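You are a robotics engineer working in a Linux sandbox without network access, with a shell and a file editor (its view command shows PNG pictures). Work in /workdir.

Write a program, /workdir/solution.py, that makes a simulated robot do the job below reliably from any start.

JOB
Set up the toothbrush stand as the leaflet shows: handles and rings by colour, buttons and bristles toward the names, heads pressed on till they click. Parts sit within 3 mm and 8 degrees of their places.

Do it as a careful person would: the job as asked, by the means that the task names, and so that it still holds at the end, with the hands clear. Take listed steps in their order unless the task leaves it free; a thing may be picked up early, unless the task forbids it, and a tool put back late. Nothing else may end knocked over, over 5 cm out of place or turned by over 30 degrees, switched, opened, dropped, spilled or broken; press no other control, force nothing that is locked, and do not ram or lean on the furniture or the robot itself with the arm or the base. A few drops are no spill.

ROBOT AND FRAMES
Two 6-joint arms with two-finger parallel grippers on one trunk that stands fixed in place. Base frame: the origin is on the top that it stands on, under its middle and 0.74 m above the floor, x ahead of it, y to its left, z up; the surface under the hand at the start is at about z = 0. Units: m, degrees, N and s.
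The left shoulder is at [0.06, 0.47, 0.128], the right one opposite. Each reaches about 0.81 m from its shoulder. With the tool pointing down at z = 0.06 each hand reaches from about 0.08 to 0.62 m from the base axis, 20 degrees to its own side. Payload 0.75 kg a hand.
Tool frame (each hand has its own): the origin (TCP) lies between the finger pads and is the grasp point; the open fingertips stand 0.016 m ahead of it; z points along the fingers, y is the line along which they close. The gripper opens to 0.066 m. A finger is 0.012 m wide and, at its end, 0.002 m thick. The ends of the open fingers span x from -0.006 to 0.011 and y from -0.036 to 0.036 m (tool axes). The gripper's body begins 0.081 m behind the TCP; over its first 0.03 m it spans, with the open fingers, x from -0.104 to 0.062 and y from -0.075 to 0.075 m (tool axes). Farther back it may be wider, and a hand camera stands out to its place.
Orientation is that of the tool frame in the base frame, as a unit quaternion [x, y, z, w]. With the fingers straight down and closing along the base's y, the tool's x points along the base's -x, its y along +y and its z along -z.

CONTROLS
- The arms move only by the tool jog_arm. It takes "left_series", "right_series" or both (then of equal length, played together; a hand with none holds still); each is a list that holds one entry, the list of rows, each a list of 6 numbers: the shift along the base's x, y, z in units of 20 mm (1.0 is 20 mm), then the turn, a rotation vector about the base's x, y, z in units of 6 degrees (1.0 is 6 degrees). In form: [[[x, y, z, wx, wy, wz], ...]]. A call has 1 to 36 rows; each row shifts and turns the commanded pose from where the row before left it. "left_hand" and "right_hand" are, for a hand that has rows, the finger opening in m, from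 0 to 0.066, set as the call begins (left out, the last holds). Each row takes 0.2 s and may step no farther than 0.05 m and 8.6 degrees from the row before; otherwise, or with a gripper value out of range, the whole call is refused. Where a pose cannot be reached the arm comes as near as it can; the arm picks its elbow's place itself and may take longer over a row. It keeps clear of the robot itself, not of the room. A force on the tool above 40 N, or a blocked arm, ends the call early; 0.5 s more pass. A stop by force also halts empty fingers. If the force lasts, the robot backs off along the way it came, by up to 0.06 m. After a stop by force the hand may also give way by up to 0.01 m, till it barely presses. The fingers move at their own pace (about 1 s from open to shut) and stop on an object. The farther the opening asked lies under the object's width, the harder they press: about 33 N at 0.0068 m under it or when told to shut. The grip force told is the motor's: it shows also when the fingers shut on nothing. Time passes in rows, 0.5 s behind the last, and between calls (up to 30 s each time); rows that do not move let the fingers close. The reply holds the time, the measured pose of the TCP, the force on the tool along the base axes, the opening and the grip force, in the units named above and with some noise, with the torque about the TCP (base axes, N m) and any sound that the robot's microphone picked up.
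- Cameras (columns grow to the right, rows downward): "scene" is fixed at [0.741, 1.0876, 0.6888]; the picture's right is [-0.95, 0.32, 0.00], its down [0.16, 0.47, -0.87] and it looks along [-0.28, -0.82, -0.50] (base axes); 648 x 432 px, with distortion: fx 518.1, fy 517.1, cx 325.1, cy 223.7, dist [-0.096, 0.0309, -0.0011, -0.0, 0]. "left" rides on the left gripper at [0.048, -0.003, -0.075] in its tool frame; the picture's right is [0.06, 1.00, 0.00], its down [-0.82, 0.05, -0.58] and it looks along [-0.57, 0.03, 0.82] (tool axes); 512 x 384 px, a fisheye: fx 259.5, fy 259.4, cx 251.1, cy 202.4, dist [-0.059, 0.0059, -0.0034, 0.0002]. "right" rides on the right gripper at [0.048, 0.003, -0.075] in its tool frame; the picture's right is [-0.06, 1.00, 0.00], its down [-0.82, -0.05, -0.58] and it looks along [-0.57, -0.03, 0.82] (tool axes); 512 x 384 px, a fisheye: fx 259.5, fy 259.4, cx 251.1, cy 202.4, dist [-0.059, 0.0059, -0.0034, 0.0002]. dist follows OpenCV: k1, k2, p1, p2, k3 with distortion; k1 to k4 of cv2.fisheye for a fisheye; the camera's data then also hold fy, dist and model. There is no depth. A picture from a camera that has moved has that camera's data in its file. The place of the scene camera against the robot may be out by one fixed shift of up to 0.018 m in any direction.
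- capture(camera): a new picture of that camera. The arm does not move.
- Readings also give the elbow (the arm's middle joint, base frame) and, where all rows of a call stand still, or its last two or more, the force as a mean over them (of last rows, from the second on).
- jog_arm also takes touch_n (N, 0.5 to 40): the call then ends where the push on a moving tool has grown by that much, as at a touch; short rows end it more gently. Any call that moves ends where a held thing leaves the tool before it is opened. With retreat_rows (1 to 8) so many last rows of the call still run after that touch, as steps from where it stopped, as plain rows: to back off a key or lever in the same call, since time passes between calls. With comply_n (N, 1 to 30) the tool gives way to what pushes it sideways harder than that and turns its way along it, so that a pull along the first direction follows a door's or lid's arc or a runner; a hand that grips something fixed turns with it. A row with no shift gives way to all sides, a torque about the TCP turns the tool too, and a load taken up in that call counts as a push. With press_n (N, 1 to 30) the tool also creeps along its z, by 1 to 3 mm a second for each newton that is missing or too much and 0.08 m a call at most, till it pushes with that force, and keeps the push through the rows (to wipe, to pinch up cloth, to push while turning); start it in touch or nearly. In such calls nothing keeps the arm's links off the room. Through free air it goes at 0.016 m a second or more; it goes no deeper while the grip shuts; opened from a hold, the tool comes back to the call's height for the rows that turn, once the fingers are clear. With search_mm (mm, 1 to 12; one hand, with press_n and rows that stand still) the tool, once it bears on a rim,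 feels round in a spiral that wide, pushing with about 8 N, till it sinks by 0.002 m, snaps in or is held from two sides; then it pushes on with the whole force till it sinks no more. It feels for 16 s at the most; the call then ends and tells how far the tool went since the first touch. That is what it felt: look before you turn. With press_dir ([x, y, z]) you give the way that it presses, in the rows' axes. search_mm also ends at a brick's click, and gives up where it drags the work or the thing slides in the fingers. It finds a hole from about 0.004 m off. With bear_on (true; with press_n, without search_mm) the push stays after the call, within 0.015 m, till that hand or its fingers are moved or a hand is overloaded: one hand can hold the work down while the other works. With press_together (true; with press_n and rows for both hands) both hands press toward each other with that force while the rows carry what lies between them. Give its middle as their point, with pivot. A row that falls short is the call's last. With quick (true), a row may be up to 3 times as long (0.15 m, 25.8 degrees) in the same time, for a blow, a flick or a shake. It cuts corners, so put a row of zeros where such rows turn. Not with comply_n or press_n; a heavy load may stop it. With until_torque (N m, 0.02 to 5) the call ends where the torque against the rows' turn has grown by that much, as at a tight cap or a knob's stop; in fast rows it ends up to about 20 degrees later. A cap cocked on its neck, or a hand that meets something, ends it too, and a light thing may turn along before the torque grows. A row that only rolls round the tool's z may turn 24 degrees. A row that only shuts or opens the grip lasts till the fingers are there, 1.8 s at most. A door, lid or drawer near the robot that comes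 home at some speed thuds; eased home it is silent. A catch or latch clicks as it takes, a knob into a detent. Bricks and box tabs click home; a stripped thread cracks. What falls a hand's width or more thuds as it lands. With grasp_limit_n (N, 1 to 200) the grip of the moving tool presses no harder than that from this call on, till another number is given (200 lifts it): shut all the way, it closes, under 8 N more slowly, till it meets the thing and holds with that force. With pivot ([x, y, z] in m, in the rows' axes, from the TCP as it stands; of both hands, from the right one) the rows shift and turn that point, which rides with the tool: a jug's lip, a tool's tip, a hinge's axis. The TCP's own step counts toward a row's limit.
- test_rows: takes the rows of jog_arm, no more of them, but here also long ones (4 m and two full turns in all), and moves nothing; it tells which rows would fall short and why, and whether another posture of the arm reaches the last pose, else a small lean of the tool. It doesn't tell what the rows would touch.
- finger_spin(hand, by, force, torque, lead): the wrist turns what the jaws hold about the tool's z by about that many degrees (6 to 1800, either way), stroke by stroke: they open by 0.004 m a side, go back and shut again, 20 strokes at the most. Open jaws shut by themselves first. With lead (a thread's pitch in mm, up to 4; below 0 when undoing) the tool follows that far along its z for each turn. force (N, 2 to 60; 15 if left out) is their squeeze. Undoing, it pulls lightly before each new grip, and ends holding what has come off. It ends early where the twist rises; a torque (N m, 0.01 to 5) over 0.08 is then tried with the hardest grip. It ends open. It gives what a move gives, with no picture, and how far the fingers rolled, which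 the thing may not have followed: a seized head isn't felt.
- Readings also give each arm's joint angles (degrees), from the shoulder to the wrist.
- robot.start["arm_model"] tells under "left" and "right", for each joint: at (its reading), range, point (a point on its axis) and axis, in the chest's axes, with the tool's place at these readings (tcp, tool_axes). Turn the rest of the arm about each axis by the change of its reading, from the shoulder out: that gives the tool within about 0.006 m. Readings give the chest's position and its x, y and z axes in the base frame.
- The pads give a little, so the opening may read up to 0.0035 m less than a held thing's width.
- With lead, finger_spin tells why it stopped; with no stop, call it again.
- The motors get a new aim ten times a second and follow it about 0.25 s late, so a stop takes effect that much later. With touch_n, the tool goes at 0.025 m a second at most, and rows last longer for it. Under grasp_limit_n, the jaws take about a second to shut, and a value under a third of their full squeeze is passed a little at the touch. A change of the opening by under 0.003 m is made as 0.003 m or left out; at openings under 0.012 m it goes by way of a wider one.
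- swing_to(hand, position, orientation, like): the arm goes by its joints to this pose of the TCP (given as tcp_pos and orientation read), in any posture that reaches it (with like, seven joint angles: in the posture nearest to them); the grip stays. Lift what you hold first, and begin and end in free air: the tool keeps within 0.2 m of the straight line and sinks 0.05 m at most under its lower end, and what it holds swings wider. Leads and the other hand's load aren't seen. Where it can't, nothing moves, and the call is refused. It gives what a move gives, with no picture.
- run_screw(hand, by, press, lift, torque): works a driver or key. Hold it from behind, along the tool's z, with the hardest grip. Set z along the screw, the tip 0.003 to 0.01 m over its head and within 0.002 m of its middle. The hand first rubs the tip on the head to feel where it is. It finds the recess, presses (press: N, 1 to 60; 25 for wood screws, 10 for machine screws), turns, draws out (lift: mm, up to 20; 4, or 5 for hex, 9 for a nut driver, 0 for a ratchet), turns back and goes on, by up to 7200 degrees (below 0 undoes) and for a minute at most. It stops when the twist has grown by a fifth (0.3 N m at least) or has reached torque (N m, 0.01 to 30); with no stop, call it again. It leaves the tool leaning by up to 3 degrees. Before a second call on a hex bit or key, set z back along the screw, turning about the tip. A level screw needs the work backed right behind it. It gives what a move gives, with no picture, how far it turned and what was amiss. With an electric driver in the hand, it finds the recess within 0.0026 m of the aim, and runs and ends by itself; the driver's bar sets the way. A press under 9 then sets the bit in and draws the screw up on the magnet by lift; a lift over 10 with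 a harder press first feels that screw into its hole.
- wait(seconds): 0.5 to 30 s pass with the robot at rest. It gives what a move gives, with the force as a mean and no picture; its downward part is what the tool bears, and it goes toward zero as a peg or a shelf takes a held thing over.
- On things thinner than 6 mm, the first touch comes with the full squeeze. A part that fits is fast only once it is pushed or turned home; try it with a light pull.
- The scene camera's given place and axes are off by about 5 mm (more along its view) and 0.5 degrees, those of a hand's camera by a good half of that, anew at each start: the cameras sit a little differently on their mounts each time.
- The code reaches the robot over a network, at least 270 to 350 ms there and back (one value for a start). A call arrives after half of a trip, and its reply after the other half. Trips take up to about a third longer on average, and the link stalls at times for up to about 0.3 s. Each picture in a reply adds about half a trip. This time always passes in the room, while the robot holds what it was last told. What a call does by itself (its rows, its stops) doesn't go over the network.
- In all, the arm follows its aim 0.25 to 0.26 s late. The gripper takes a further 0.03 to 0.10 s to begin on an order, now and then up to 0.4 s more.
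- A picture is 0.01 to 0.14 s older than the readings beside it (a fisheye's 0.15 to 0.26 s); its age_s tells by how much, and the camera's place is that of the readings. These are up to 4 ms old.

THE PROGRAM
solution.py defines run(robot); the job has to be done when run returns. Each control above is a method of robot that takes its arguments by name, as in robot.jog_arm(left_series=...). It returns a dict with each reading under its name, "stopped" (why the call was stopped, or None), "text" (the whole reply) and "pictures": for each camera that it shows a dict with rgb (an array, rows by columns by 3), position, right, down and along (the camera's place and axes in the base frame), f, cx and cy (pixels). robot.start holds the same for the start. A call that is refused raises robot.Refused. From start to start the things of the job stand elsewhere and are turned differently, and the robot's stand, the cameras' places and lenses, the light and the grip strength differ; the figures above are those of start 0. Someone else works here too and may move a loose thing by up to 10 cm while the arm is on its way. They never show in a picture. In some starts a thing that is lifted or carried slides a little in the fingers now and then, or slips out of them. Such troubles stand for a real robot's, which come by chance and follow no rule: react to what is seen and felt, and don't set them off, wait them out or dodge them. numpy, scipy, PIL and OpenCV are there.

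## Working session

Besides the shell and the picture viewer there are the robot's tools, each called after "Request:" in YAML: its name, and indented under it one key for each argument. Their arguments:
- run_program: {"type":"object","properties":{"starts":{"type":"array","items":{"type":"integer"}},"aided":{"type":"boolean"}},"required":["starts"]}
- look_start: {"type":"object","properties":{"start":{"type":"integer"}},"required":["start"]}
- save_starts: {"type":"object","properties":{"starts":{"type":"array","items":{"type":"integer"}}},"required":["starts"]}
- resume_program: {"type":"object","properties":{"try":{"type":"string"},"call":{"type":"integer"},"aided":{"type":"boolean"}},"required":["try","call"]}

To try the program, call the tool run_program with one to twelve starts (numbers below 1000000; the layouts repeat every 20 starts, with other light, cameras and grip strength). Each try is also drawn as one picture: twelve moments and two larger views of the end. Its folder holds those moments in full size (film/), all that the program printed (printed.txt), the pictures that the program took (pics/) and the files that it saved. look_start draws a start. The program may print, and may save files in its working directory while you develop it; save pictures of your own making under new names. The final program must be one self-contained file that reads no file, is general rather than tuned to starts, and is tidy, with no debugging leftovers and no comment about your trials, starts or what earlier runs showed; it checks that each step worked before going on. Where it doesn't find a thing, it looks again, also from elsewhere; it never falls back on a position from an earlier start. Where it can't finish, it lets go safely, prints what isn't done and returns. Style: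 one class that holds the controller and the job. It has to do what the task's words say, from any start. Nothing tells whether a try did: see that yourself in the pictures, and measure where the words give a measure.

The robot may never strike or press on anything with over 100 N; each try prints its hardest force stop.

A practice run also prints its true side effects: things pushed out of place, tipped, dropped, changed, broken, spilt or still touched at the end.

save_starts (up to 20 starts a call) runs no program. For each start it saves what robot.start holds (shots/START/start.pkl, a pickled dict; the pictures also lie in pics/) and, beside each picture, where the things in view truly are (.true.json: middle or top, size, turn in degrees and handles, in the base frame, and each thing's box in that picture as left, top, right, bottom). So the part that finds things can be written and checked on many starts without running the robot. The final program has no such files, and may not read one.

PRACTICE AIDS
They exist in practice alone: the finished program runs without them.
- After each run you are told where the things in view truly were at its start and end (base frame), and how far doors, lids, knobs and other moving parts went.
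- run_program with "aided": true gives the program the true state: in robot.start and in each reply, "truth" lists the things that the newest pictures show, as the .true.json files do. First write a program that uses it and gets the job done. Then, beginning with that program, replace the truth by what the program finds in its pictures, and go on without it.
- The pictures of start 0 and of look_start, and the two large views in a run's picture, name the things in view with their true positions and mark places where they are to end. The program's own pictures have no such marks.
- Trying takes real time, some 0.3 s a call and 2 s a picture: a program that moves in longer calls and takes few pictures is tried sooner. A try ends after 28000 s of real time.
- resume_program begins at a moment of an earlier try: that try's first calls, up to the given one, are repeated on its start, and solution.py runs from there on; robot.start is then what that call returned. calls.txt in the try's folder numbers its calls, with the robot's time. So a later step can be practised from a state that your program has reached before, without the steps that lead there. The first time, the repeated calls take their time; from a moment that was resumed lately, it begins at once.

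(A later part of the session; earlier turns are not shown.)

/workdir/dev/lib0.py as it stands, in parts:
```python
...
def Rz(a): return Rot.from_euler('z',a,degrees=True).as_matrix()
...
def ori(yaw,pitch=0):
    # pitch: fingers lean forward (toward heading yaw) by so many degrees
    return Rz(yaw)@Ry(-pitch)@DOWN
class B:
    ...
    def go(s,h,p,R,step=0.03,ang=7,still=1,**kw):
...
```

View /tmp/a.png

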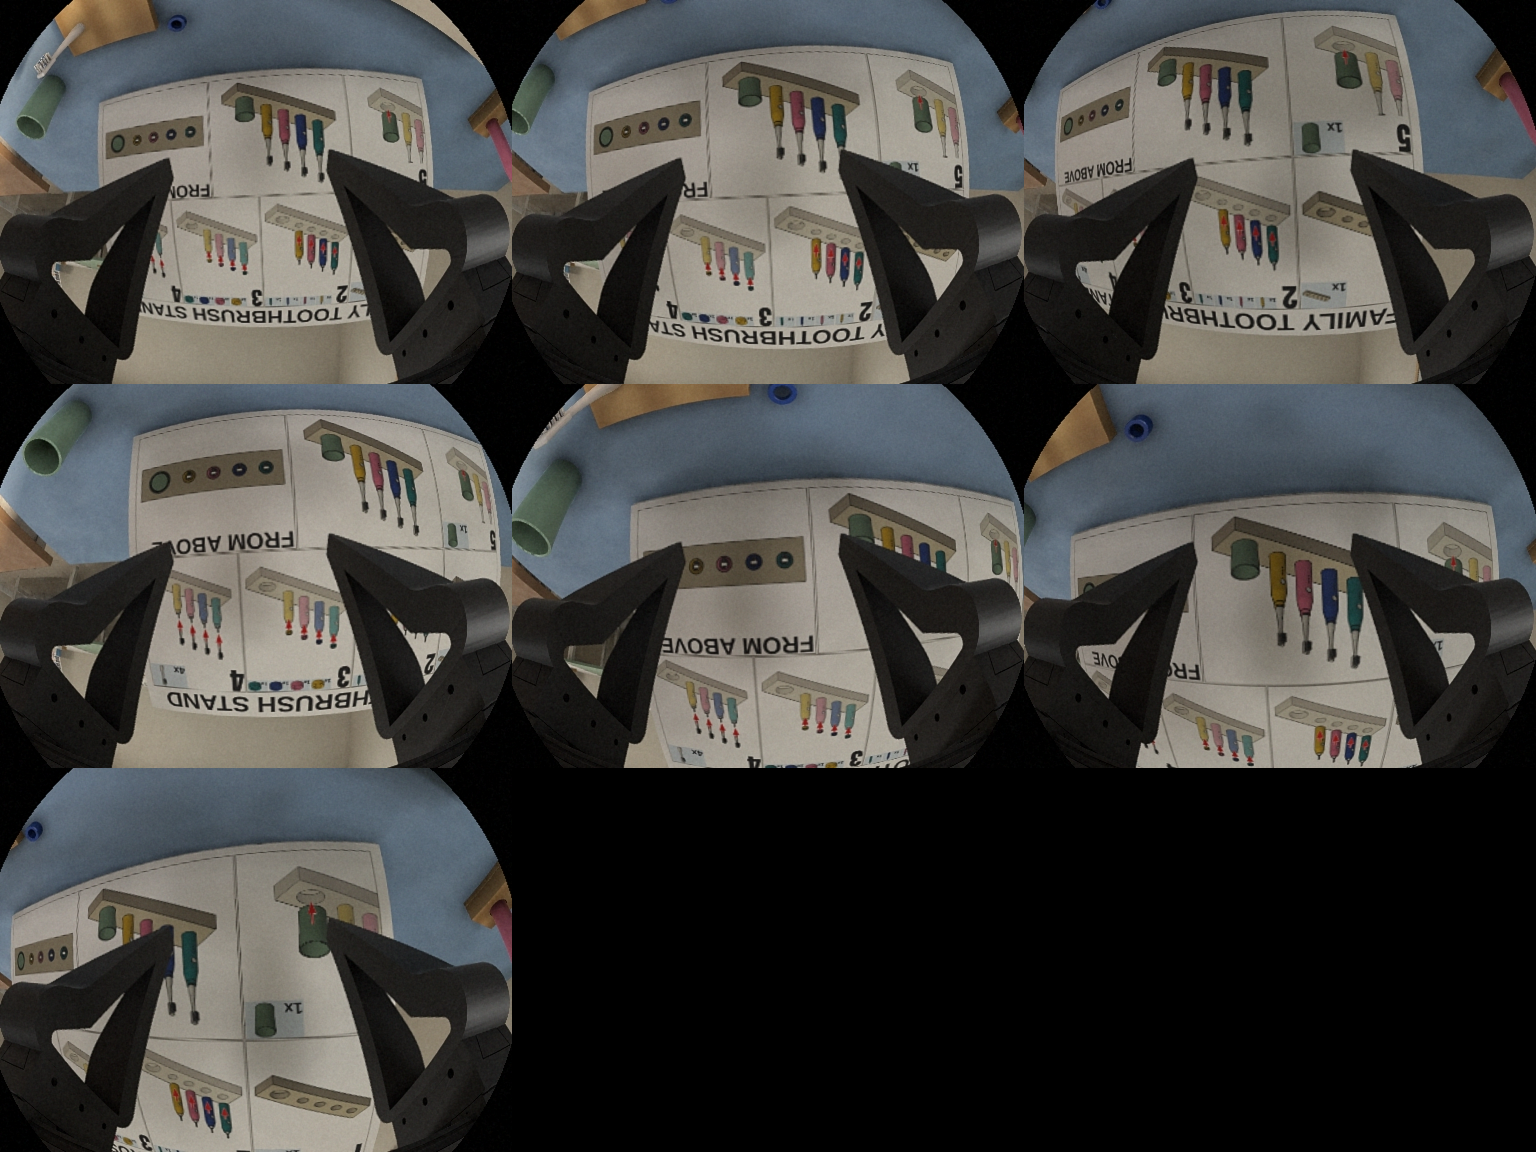

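View /workdir/runs/002_start8/film.png

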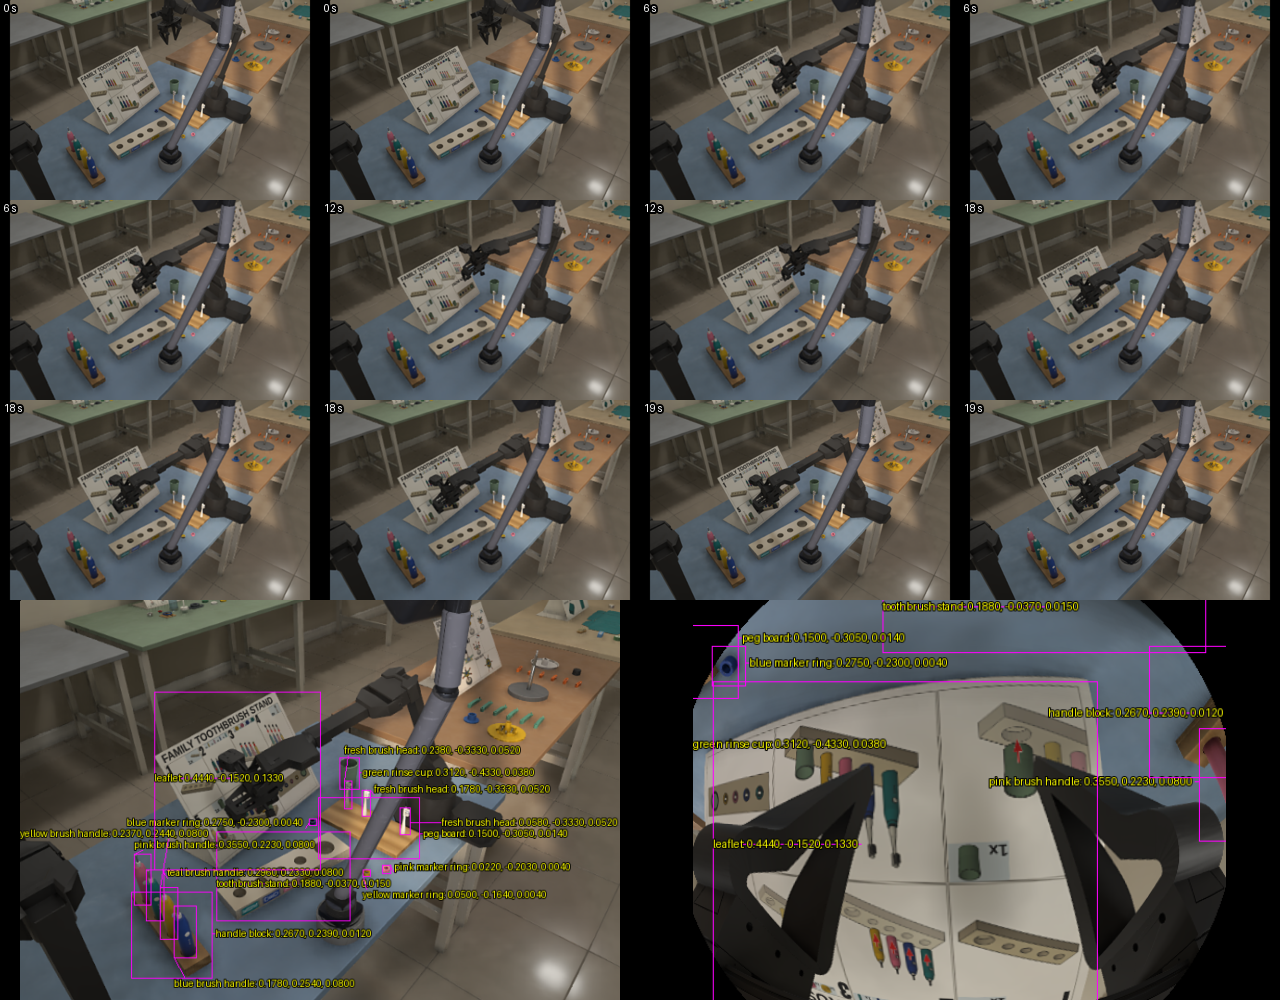

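```bash
cd /workdir; python3 - <<'E'
from PIL import Image
P='/workdir/runs/002_start8/pics/'
cr=[('015_right.png',(170,120,370,300)),('013_right.png',(130,270,330,384)),('010_right.png',(140,170,350,320)),('013_right.png',(150,130,310,220))]
W=Image.new('RGB',(1600,1300))
pos=[(0,0),(800,0),(800,500),(0,760)]
for (f,b),p in zip(cr,pos):
    im=Image.open(P+f).crop(b); im=im.resize((im.width*4,im.height*4),Image.LANCZOS).rotate(180)
    W.paste(im.point(lambda v:min(255,int(v*1.5))),p)
W.save('/tmp/a.png')
E
```

```text
(no output)
```

View /tmp/a.png

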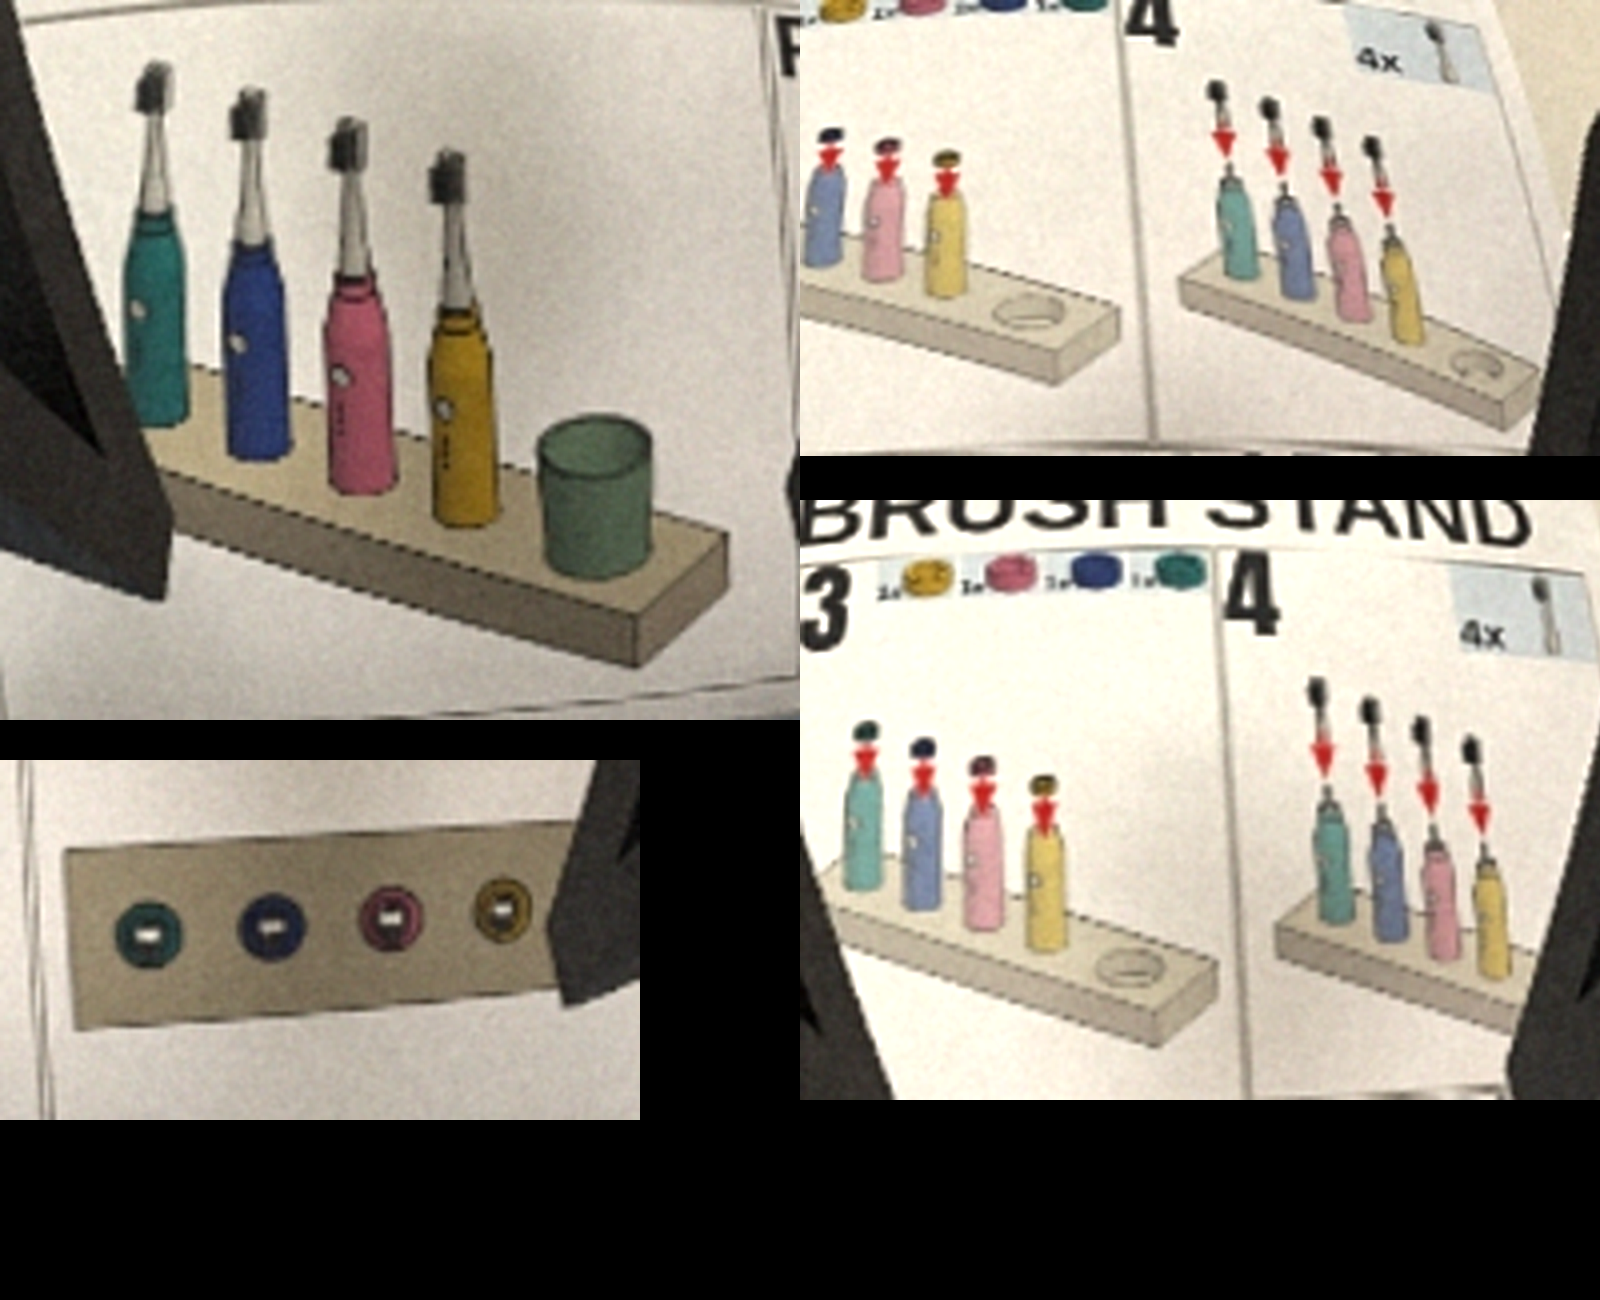

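```bash
cd /workdir; cat > dev/kin0.py <<'E'
import pickle,numpy as np
from scipy.spatial.transform import Rotation as Rot
np.set_printoptions(precision=4,suppress=True,linewidth=150)
for s in (0,3,8):
  d=pickle.load(open(f'shots/{s}/start.pkl','rb'))
  for h in('left','right'):
    m=d['arm_model'][h]
    P=np.array(m['point']);A=np.array(m['axis']);q=np.array(m['at']);t=np.array(m['tcp']);R=np.array(m['tool_axes']).T
    for j in range(7):
        if np.linalg.norm(A[j])<.5: continue
        Q=Rot.from_rotvec(-A[j]/np.linalg.norm(A[j])*np.radians(q[j])).as_matrix()
        P[j+1:]=(P[j+1:]-P[j])@Q.T+P[j]; A[j+1:]=A[j+1:]@Q.T; t=Q@(t-P[j])+P[j]; R=Q@R
    print(s,h); print(np.c_[P,A][[0,1,3,4,5,6]]); print(t,R.ravel())
E
python3 dev/kin0.py
```

```text
0 left
[[ 0.06    0.47   -0.048   0.      0.     -1.    ]
 [ 0.06    0.47    0.      0.      1.      0.    ]
 [ 0.1196  0.47    0.3     0.      1.     -0.    ]
 [ 0.1195  0.47    0.4999  0.     -0.0001 -1.    ]
 [ 0.1195  0.47    0.5999  0.0001  1.     -0.    ]
 [ 0.1195  0.47    0.7047  0.     -0.0001 -1.    ]]
[0.1194 0.4701 0.7997] [ 1.      0.0009 -0.0008 -0.0009  1.      0.0001  0.0008 -0.0001  1.    ]
0 right
[[ 0.06   -0.47   -0.048   0.      0.      1.    ]
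 [ 0.06   -0.47   -0.      0.      1.      0.    ]
 [ 0.1195 -0.47    0.3     0.      1.     -0.    ]
 [ 0.1195 -0.47    0.5001 -0.      0.      1.    ]
 [ 0.1194 -0.47    0.6    -0.      1.     -0.0001]
 [ 0.1194 -0.4699  0.7048  0.      0.0001  1.    ]]
[ 0.1193 -0.47    0.7998] [ 1.     -0.0008 -0.0008  0.0008  1.      0.0001  0.0008 -0.0001  1.    ]
3 left
[[ 0.06    0.47   -0.048   0.      0.     -1.    ]
 [ 0.06    0.47    0.     -0.      1.      0.    ]
 [ 0.1195  0.47    0.3001 -0.      1.     -0.    ]
 [ 0.1196  0.47    0.5    -0.     -0.     -1.    ]
 [ 0.1196  0.47    0.6     0.      1.      0.    ]
 [ 0.1195  0.47    0.7048  0.      0.     -1.    ]]
[0.1195 0.47   0.7998] [ 1.      0.001  -0.0008 -0.0009  1.     -0.      0.0008 -0.      1.    ]
3 right
[[ 0.06   -0.47   -0.048   0.      0.      1.    ]
 [ 0.06   -0.47   -0.      0.0001  1.      0.    ]
 [ 0.1196 -0.47    0.3001  0.0001  1.     -0.    ]
 [ 0.1195 -0.47    0.5    -0.      0.0001  1.    ]
 [ 0.1196 -0.47    0.6     0.0001  1.     -0.0001]
 [ 0.1195 -0.47    0.7047  0.      0.0001  1.    ]]
[ 0.1195 -0.4699  0.7998] [ 1.     -0.0007 -0.0008  0.0008  1.      0.0001  0.0008 -0.0002  1.    ]
8 left
[[ 0.06    0.47   -0.048   0.      0.     -1.    ]
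 [ 0.06    0.47    0.     -0.      1.      0.    ]
 [ 0.1196  0.47    0.3    -0.      1.      0.    ]
 [ 0.1196  0.47    0.5    -0.0001  0.     -1.    ]
 [ 0.1196  0.47    0.6     0.      1.      0.    ]
 [ 0.1195  0.47    0.7048 -0.      0.0001 -1.    ]]
[0.1195 0.47   0.7998] [ 1.      0.0008 -0.0008 -0.0008  1.     -0.0001  0.0008  0.      1.    ]
8 right
[[ 0.06   -0.47   -0.048   0.      0.      1.    ]
 [ 0.06   -0.47   -0.      0.0001  1.      0.    ]
 [ 0.1196 -0.47    0.3     0.0001  1.      0.    ]
 [ 0.1195 -0.47    0.5     0.0001 -0.      1.    ]
 [ 0.1196 -0.47    0.5999  0.0001  1.      0.    ]
 [ 0.1196 -0.47    0.7047  0.0001 -0.      1.    ]]
[ 0.1195 -0.47    0.7997] [ 1.     -0.0005 -0.0007  0.0006  1.     -0.      0.0007  0.      1.    ]
```

```bash
cd /workdir; cat >> dev/lib0.py <<'E'
def camto(target,yaw,elev,dist,drop=20):
    # TCP pose that puts target at dist from the camera, drop degrees above the picture's middle; elev = look-down angle of the ray
    pitch=(90-elev)-35+drop
    R=ori(yaw,pitch)
    d=Rz(yaw)@np.array([np.cos(np.radians(elev)),0,-np.sin(np.radians(elev))])
    c=np.array(target)-d*dist
    return c-R@np.array([0.048,0,-0.075]),R
def T(robot_or_r,name):
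    return [t for t in robot_or_r['truth'] if name in t['name']]
E
cat dev/lib0.py > solution.py; cat >> solution.py <<'E'
def run(robot):
    b=B(robot); S=robot.start
    log=[]
    def cap(h):
        r=robot.capture(camera=h); log.append((h,dict(b.last),r))
    st=np.array(T(S,'stand')[0]['centre'])
    for p,yaw,pitch in [([0.40,-0.16,0.22],30,0),([0.45,-0.10,0.20],60,0),([0.46,-0.15,0.12],60,0),([0.46,-0.15,0.06],60,0),([0.44,-0.03,0.08],60,20),([0.46,-0.15,0.2],100,0),([0.50,-0.17,0.2],160,0),([0.50,-0.17,0.08],170,0)]:
        b.go('right',p,ori(yaw,pitch)); cap('right')
    hb=np.array(T(S,'blue brush')[0]['centre']);hp=np.array(T(S,'pink brush')[0]['centre'])
    b.go('right',[0.5,-0.2,0.24],ori(160,0))
    b.go('right',[hb[0]+0.02,hb[1],0.2],ori(160,0)); cap('right')
    b.go('right',[hb[0],hb[1],0.17],ori(160,0)); cap('right')
    b.go('right',[hb[0],hb[1],0.12],ori(160,0)); cap('right')
    b.go('right',[hb[0],hb[1],0.22],ori(160,0))
    b.go('right',[hb[0],hb[1],0.22],ori(40,0))
    b.go('right',[hb[0],hb[1],0.22],ori(0,0))
    b.go('right',[hp[0]-0.04,hp[1]-0.04,0.22],ori(40,30))
    b.go('right',[hp[0]-0.02,hp[1]-0.02,0.17],ori(40,45)); cap('right')
    b.go('right',[hp[0]-0.01,hp[1]-0.01,0.135],ori(40,50)); cap('right')
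    b.go('right',[hp[0]-0.02,hp[1]-0.02,0.25],ori(40,30))
    H=sorted([t['centre'] for t in T(S,'fresh')])
    h=np.array(H[0])
    b.go('left',[h[0],h[1],0.14],ori(-50,0)); cap('left')
    b.go('left',[h[0],h[1],0.14],ori(-90,0)); cap('left')
    b.go('left',[h[0],h[1],0.07],ori(-90,0)); cap('left')
    b.go('left',[h[0],h[1],0.14],ori(-90,0))
    h=np.array(H[3])
    b.go('left',[h[0],h[1],0.14],ori(-175,0)); cap('left')
    b.go('left',[h[0],h[1],0.08],ori(-175,0)); cap('left')
    b.go('left',[h[0],h[1],0.18],ori(-175,0))
    h=np.array(T(S,'blue marker')[0]['centre'])
    b.go('left',[h[0]+0.04,h[1],0.18],ori(-140,0))
    b.go('left',[h[0]+0.02,h[1],0.05],ori(-140,0)); cap('left')
    b.go('left',[h[0]+0.02,h[1],0.2],ori(-140,0))
    pickle.dump(log,open('log.pkl','wb'))
E
cat > dev/mont.py <<'E'
import sys,glob
from PIL import Image,ImageDraw
def mont(files,cols=3,out='/tmp/a.png',crop=None,z=1,gain=1.0):
    ims=[]
    for f in files:
        im=Image.open(f).convert('RGB')
        if crop: im=im.crop(crop)
        if z!=1: im=im.resize((int(im.width*z),int(im.height*z)),Image.BICUBIC)
        if gain!=1: im=im.point(lambda v:min(255,int(v*gain)))
        ImageDraw.Draw(im).text((2,2),f.split('/')[-1],fill=(255,255,0)); ims.append(im)
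    w=max(i.width for i in ims);h=max(i.height for i in ims)
    W=Image.new('RGB',(w*cols,h*((len(ims)+cols-1)//cols)))
    for i,im in enumerate(ims): W.paste(im,((i%cols)*w,(i//cols)*h))
    W.save(out)
if __name__=='__main__':
    import argparse
    a=argparse.ArgumentParser();a.add_argument('f',nargs='+');a.add_argument('-c',type=int,default=3);a.add_argument('-o',default='/tmp/a.png');a.add_argument('--crop');a.add_argument('-z',type=float,default=1);a.add_argument('-g',type=float,default=1)
    a=a.parse_args()
    mont(a.f,a.c,a.o,tuple(map(int,a.crop.split(','))) if a.crop else None,a.z,a.g)
E
```

```text
(no output)
```

Request:
run_program:
  starts: [13]
  aided: true

```text
start 13: the program ran to its end; ended at 76 s after 48 calls; force stops 0; side effects: none; picture: runs/003_start13/film.png
truly, at the start (base frame, m): toothbrush stand middle [0.45, -0.105, 0.015], turned 101.0 degrees; teal brush handle middle [0.399, -0.346, 0.08], turned 59.0 degrees; teal marker ring middle [0.484, 0.166, 0.016], turned -27.0 degrees; blue brush handle middle [0.513, -0.383, 0.08], turned 82.0 degrees; blue marker ring middle [0.326, 0.135, 0.004], turned 161.0 degrees; pink brush handle middle [0.341, -0.328, 0.08], turned 67.0 degrees; pink marker ring middle [0.541, 0.112, 0.004], turned -30.0 degrees; yellow brush handle middle [0.456, -0.365, 0.08], turned 89.0 degrees; yellow marker ring middle [0.458, 0.213, 0.016], turned -20.0 degrees; green rinse cup middle [0.411, 0.357, 0.038], turned -34.0 degrees; fresh brush head middle [0.56, 0.248, 0.052], turned 92.0 degrees; fresh brush head middle [0.5, 0.246, 0.052], turned 92.0 degrees; fresh brush head middle [0.44, 0.244, 0.052], turned 92.0 degrees; fresh brush head middle [0.38, 0.241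, 0.052], turned 92.0 degrees; leaflet middle [0.187, -0.032, 0.133], turned 91.0 degrees; peg board middle [0.469, 0.217, 0.014], turned 92.0 degrees
truly, at the end (base frame, m): toothbrush stand middle [0.45, -0.105, 0.015], turned 101.0 degrees; teal brush handle middle [0.399, -0.346, 0.08], turned 59.0 degrees; teal marker ring middle [0.484, 0.166, 0.016], turned -27.0 degrees; blue brush handle middle [0.513, -0.383, 0.08], turned 82.0 degrees; blue marker ring middle [0.326, 0.135, 0.004], turned 161.0 degrees; pink brush handle middle [0.341, -0.328, 0.08], turned 67.0 degrees; pink marker ring middle [0.541, 0.112, 0.004], turned -30.0 degrees; yellow brush handle middle [0.456, -0.365, 0.08], turned 89.0 degrees; yellow marker ring middle [0.458, 0.213, 0.016], turned -20.0 degrees; green rinse cup middle [0.411, 0.357, 0.038], turned -34.0 degrees; fresh brush head middle [0.56, 0.248, 0.052], turned 92.0 degrees; fresh brush head middle [0.5, 0.246, 0.052], turned 92.0 degrees; fresh brush head middle [0.44, 0.244, 0.052], turned 92.0 degrees; fresh brush head middle [0.38, 0.241, 0.052], turned 92.0 degrees; peg board middle [0.469, 0.217, 0.014], turned 92.0 degrees; leaflet middle [0.187, -0.032, 0.133], turned 91.0 degrees
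3  0.22 ] err mm [ -2.2   0.4 -19.2] deg [-1.1  3.5  0.3] None [-2.3, -1.3, -2.9] [11.2, 23.1, 0.0, 63.2, -0.4, 97.2, -149.3] [] 33.4
go right [ 0.513 -0.383  0.22 ] err mm [  1.    4.8 -17.5] deg [1.  2.1 1.4] None [9.6, 2.5, 2.3] [10.9, 22.5, 0.0, 63.7, 1.2, 95.6, -30.4] [] 38.1
go right [ 0.513 -0.383  0.22 ] err mm [  0.7   3.5 -17.1] deg [0.7 1.1 1.1] None [5.8, 0.7, -0.2] [10.9, 21.8, 0.0, 64.7, 0.9, 94.5, 9.8] [] 40.4
go right [ 0.301 -0.368  0.22 ] err mm [ 0.3  0.6 -5.9] deg [0.6 0.7 0.4] None [4.2, 0.7, 3.3] [12.2, -36.0, 0.0, 129.5, 16.3, 61.1, -32.7] [] 43.1
go right [ 0.321 -0.348  0.17 ] err mm [-2.1  1.7 -1.7] deg [ 0.3 -0.1  1.6] None [-0.9, 1.3, 3.2] [10.7, -36.0, 0.0, 144.8, 38.0, 36.6, -54.8] [] 44.9
go right [ 0.331 -0.338  0.135] err mm [-0.6 -0.2 -2. ] deg [ 0.4 -0.3  1. ] None [0.9, -0.4, 2.5] [11.3, -29.9, 0.0, 151.6, 63.6, 25.3, -81.2] [] 46.9
go right [ 0.321 -0.348  0.25 ] err mm [-1.7 -1.3 -9. ] deg [0.9 0.6 0.9] None [-3.7, -2.2, -4.5] [15.9, -31.7, 0.0, 121.8, 14.7, 63.3, -28.3] [] 49.3
go left [0.38  0.241 0.14 ] err mm [-0.9 -0.5  4.9] deg [-0.8  0.2 -0.1] None [-0.7, 0.2, 1.4] [35.3, 8.1, 0.0, 95.8, 0.8, 75.9, -14.9] [] 52.1
go left [0.38  0.241 0.14 ] err mm [-3.5  0.8  1.4] deg [-0.2  1.7  0.2] None [-3.9, 2.0, -1.0] [35.2, 8.6, 0.0, 95.8, 1.2, 76.9, -55.0] [] 55.0
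go left [0.38  0.241 0.07 ] err mm [-1.9 -0.8  6.5] deg [-0.6  1.3 -0. ] None [-0.2, -0.5, 2.7] [35.2, 12.8, 0.0, 103.1, 1.4, 64.8, -55.4] [] 57.3
go left [0.38  0.241 0.14 ] err mm [-3.2 -0.2 -6.8] deg [ 0.2  2.8 -0.2] None [-0.7, -1.0, -4.9] [35.2, 10.0, 0.0, 95.6, 1.4, 76.9, -55.4] [] 59.5
go left [0.56  0.248 0.14 ] err mm [-2.9 -2.1 -2.6] deg [ 1.4  2.5 -0.1] None [-13.2, 4.4, -3.2] [24.4, 46.5, 0.0, 34.8, -0.3, 101.5, -150.8] [] 63.2
go left [0.56  0.248 0.08 ] err mm [ -2.9  -1.8 -11.7] deg [ 1.7  2.9 -0.2] None [11.8, -5.6, 0.3] [24.4, 46.3, 0.0, 48.3, -0.3, 88.7, -150.8] [] 65.5
go left [0.56  0.248 0.18 ] err mm [-2.7 -2.1 -9.5] deg [ 1.3  2.2 -0.1] None [-8.6, 4.3, -1.4] [24.3, 51.9, 0.0, 17.9, -0.3, 112.8, -150.9] [] 67.8
go left [0.366 0.135 0.18 ] err mm [  0.4  -0.3 -13.2] deg [ 1.4  2.6 -0.1] None [7.9, -8.2, 2.0] [47.2, 21.3, 0.0, 72.4, 0.9, 89.0, -93.0] [] 70.5
go left [0.346 0.135 0.05 ] err mm [ 0.1  1.7 -2.5] deg [0.2 1.7 0.1] None [0.4, 0.0, 2.6] [48.9, 23.5, 0.0, 92.7, 1.1, 65.1, -91.6] [] 72.7
go left [0.346 0.135 0.2  ] err mm [ -0.9   2.5 -17.8] deg [1.7 2.9 0. ] None [-0.1, 0.2, -3.6] [48.9, 18.0, 0.0, 74.5, 1.1, 90.7, -91.1] [] 75.5
```

```bash
cd /workdir; ls runs/003_start13 ; f=$(ls runs/003_start13/pics/*.png | grep -v 000_); python3 dev/mont.py $(echo "$f" | head -9) -g 1.3; python3 dev/mont.py $(echo "$f" | tail -10 | head -10) -g 1.3 -o /tmp/b.png
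```

```text
calls.txt
film
film.png
log.pkl
pics
printed.txt
solution.py
```

View /tmp/a.png

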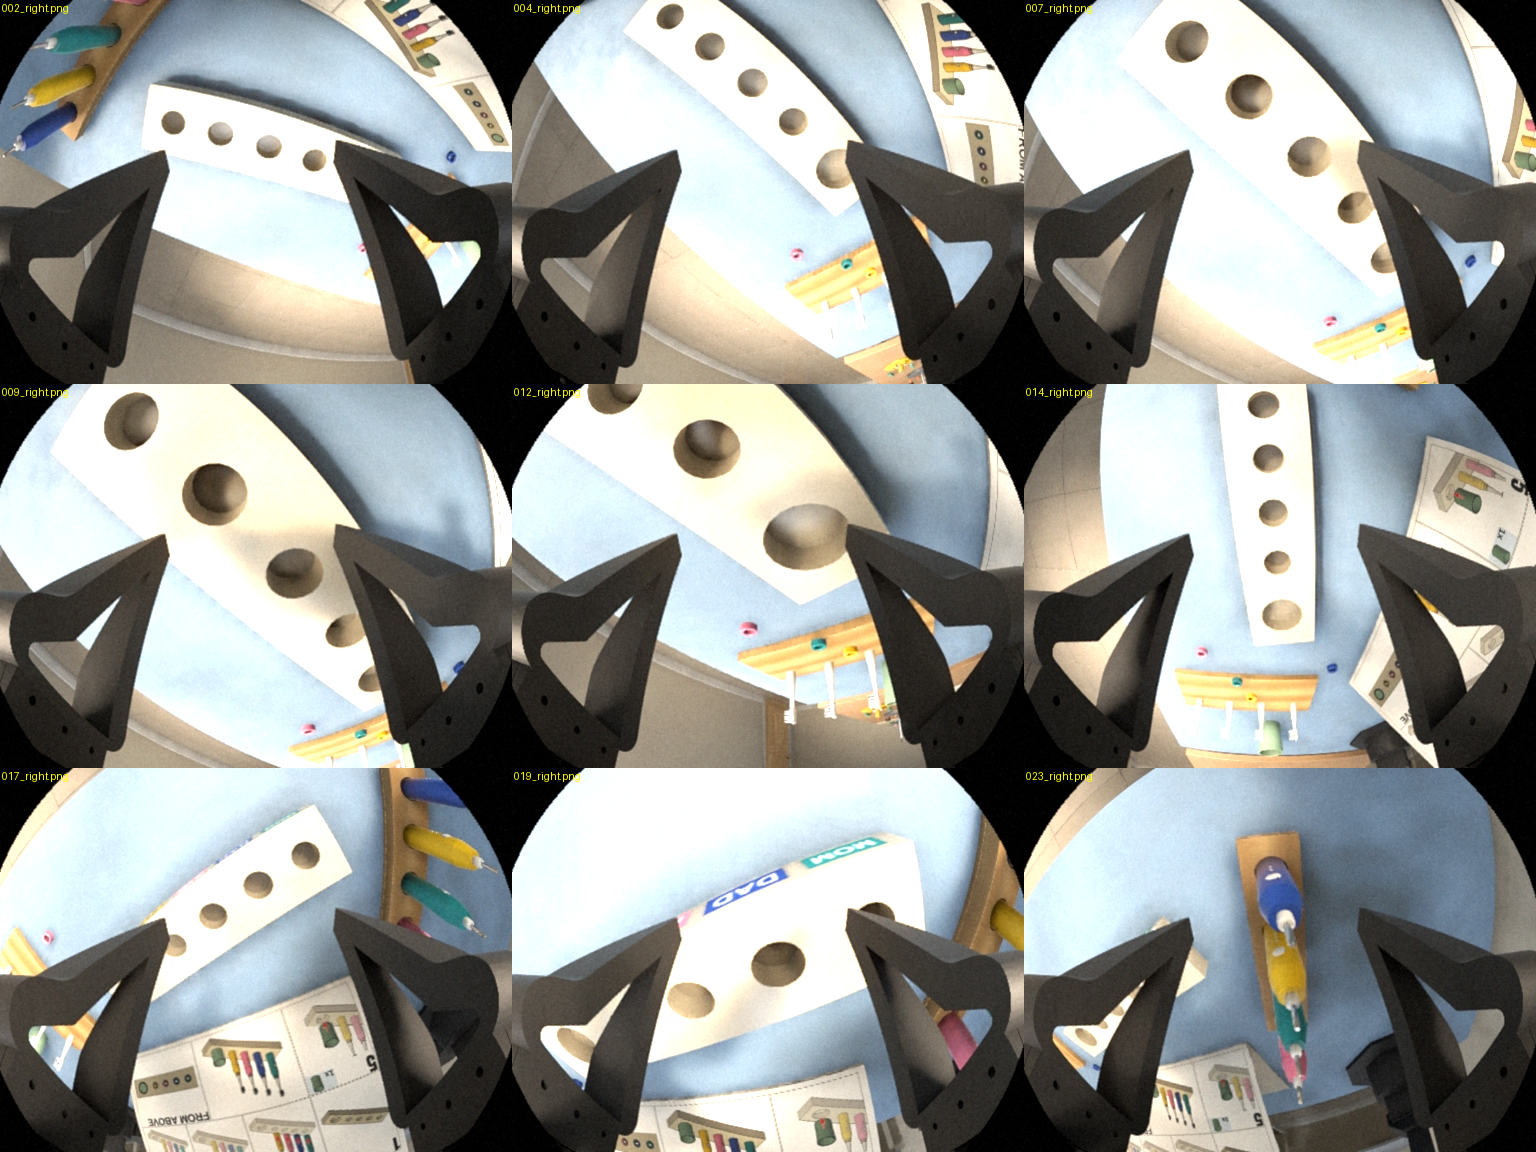

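View /tmp/b.png

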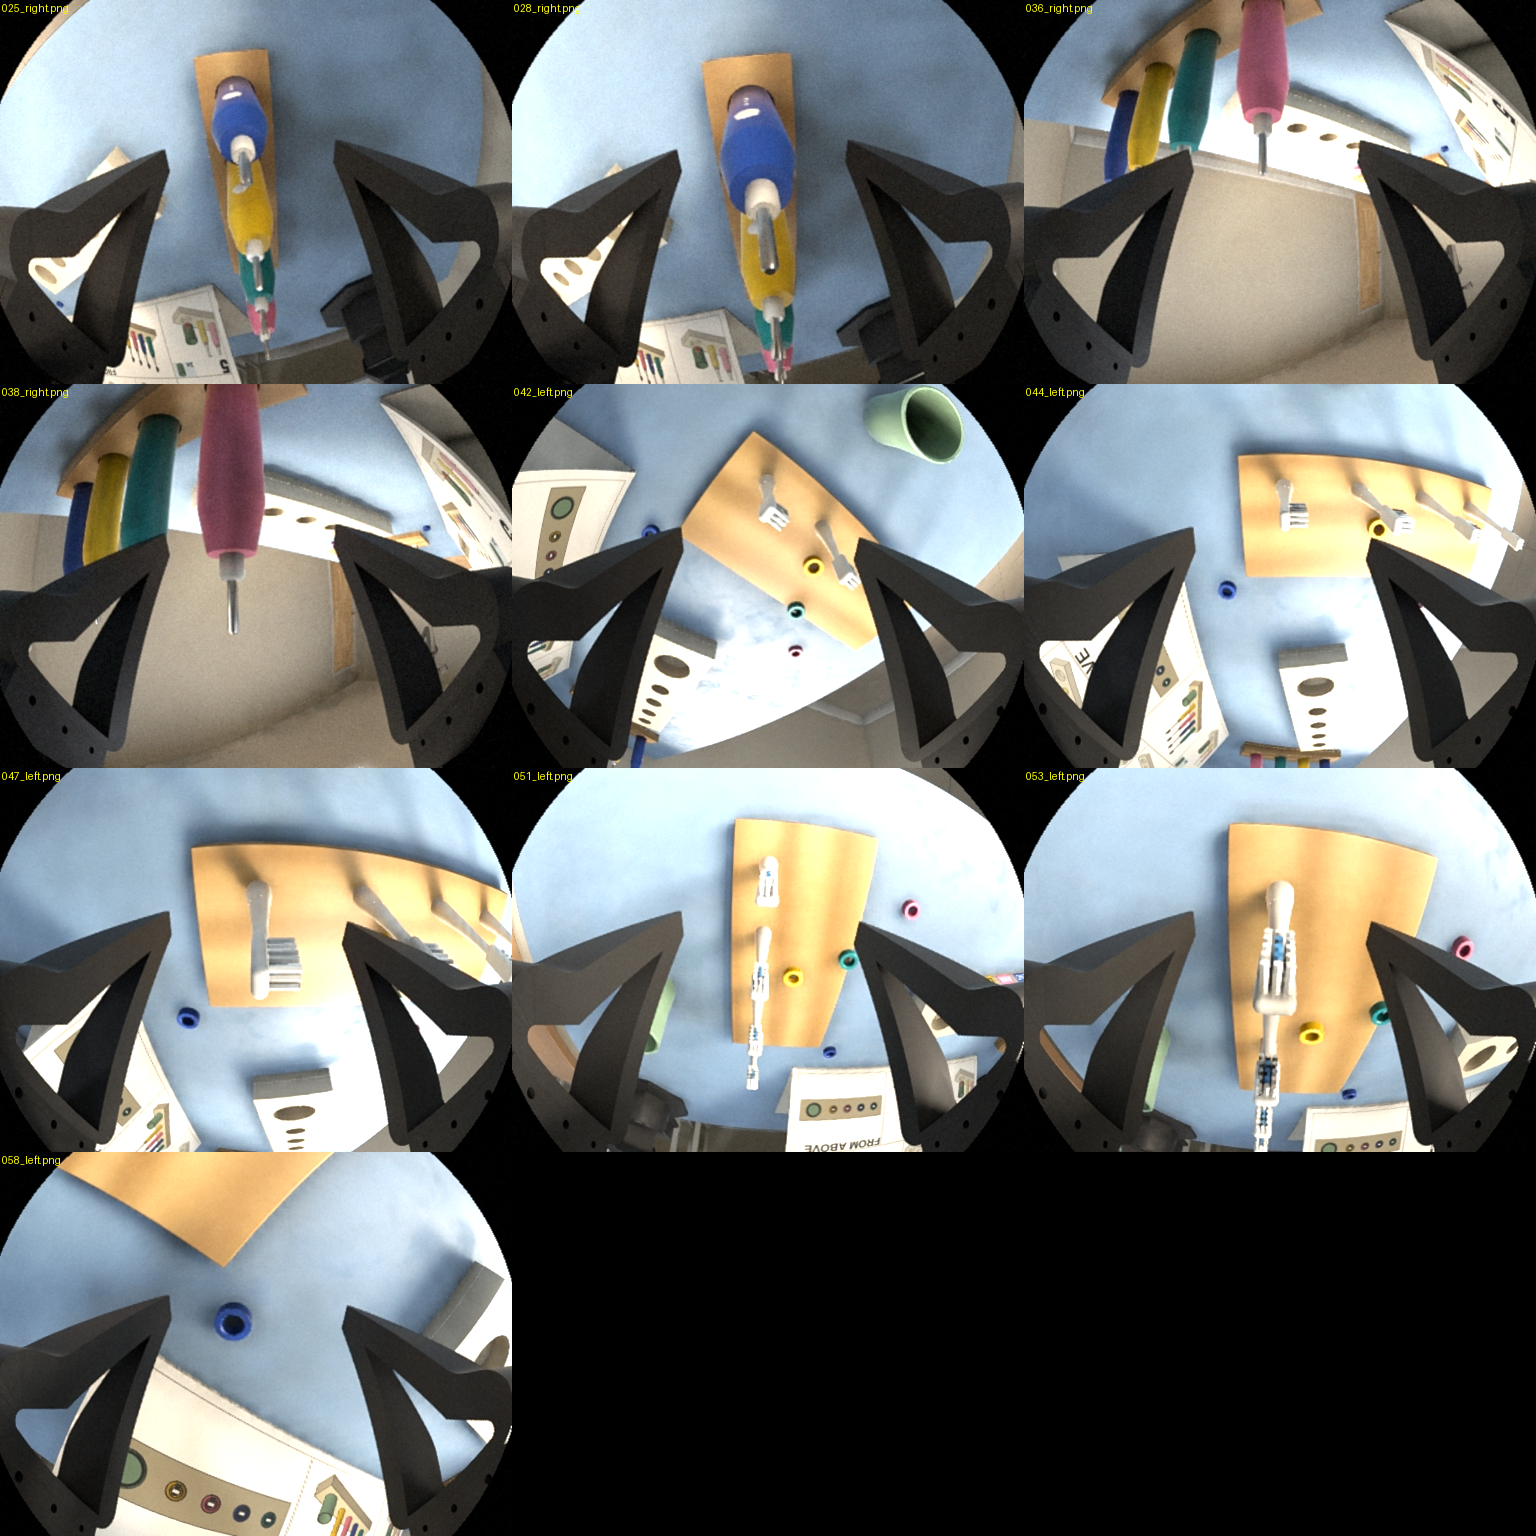

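```bash
cd /workdir; cat > dev/geo.py <<'E'
import numpy as np, cv2, pickle, json, glob
from scipy.spatial.transform import Rotation as Rot
from scipy.optimize import least_squares
from scipy import ndimage as ndi
np.set_printoptions(precision=4,suppress=True,linewidth=160)
class Cam:
    def __init__(s,p):
        s.f=np.array([p['f'],p['fy']]); s.c=np.array([p['cx'],p['cy']]); s.k=np.array(p['dist'],float); s.fish=p['model']=='fisheye'
        s.p=np.array(p['position'],float)
        s.R=Rot.from_matrix(np.array([p['right'],p['down'],p['along']],float).T).as_matrix()
        s.rgb=p.get('rgb')
    def pix(s,X):
        X=np.asarray(X,float)
        if s.fish:
            r=np.hypot(X[...,0],X[...,1]); t=np.arctan2(r,X[...,2]); t2=t*t
            d=t*(1+t2*(s.k[0]+t2*(s.k[1]+t2*(s.k[2]+t2*s.k[3]))))
            return X[...,:2]*(d/np.maximum(r,1e-12))[...,None]*s.f+s.c
        x=X[...,0]/X[...,2];y=X[...,1]/X[...,2];r2=x*x+y*y;k=s.k
        g=1+r2*(k[0]+r2*(k[1]+r2*k[4]))
        return np.stack([x*g+2*k[2]*x*y+k[3]*(r2+2*x*x),y*g+k[2]*(r2+2*y*y)+2*k[3]*x*y],-1)*s.f+s.c
    def proj(s,P): return s.pix((np.asarray(P)-s.p)@s.R)
    def dirs(s,uv):
        m=(np.asarray(uv,float)-s.c)/s.f
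        if s.fish:
            d=np.hypot(m[...,0],m[...,1]);t=d.copy()
            for _ in range(8):
                t2=t*t;t=d/(1+t2*(s.k[0]+t2*(s.k[1]+t2*(s.k[2]+t2*s.k[3]))))
            return np.concatenate([m*(np.sin(t)/np.maximum(d,1e-12))[...,None],np.cos(t)[...,None]],-1)
        X=np.concatenate([m,np.ones_like(m[...,:1])],-1)
        for _ in range(10): X[...,:2]+=m-(s.pix(X)-s.c)/s.f
        return X/np.linalg.norm(X,axis=-1,keepdims=True)
    def ray(s,uv): return s.dirs(uv)@s.R.T
    def onz(s,uv,z):
        d=s.ray(uv); return s.p+d*((z-s.p[2])/d[...,2])[...,None]
def topview(cam,z,x0,x1,y0,y1,res):
    X,Y=np.meshgrid(np.arange(x0,x1,res),np.arange(y1,y0,-res))
    uv=cam.proj(np.stack([X,Y,np.full_like(X,z)],-1)).astype(np.float32)
    return cv2.remap(cam.rgb,uv[...,0],uv[...,1],cv2.INTER_CUBIC)
def save(im,f='/tmp/a.png'): cv2.imwrite(f,np.ascontiguousarray(im[...,::-1]))
E
cat > /tmp/t.py <<'E'
import sys; sys.path.insert(0,'dev')
from geo import *
L=pickle.load(open('runs/003_start13/log.pkl','rb'))
print(L[0][2].keys(), L[0][2]['pictures'].keys(), L[0][2]['pictures']['right'].keys())
out=[]
for i in (0,1,2,3,5,6):
    h,r,c=L[i]; cam=Cam(c['pictures'][h])
    im=topview(cam,0.03,0.35,0.55,-0.3,0.09,0.0008)
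    for lx in(-0.16,0.16):
        for ly in(-.04,.04):
            a=np.radians(101);p=np.array([0.45,-0.105])+lx*np.array([np.cos(a),np.sin(a)])+ly*np.array([-np.sin(a),np.cos(a)])
            cv2.circle(im,(int((p[0]-.35)/.0008),int((.09-p[1])/.0008)),3,(255,0,0),1)
    out.append(im)
    R=Rot.from_quat(r[h+'_orientation']).as_matrix()
    print(R.T@(cam.p-r[h+'_tcp_pos']),(R.T@cam.R).T.ravel())
save(np.hstack(out))
E
python3 /tmp/t.py
```

```text
dict_keys(['stopped', 'text', 'taken', 'truth', 'pictures']) dict_keys(['right']) dict_keys(['position', 'right', 'down', 'along', 'f', 'cx', 'cy', 'fy', 'dist', 'model', 'age_s', 'rgb'])
[ 0.0478  0.0019 -0.0751] [-0.0592  0.9982  0.     -0.8163 -0.0484 -0.5757 -0.5746 -0.0341  0.8177]
[ 0.0471  0.0019 -0.0752] [-0.0592  0.9982 -0.0008 -0.8159 -0.0488 -0.5761 -0.5751 -0.0335  0.8174]
[ 0.0476  0.0019 -0.0755] [-0.0592  0.9982 -0.0012 -0.8163 -0.0491 -0.5755 -0.5746 -0.0331  0.8178]
[ 0.0474  0.0018 -0.0751] [-0.0604  0.9982 -0.0011 -0.8167 -0.0501 -0.5749 -0.5739 -0.0338  0.8182]
[ 0.0479  0.0022 -0.0755] [-0.0602  0.9982  0.0006 -0.8164 -0.0489 -0.5754 -0.5744 -0.0351  0.8179]
[ 0.0478  0.0022 -0.0753] [-0.0609  0.9981  0.0003 -0.8152 -0.0495 -0.577  -0.5759 -0.0354  0.8167]
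```

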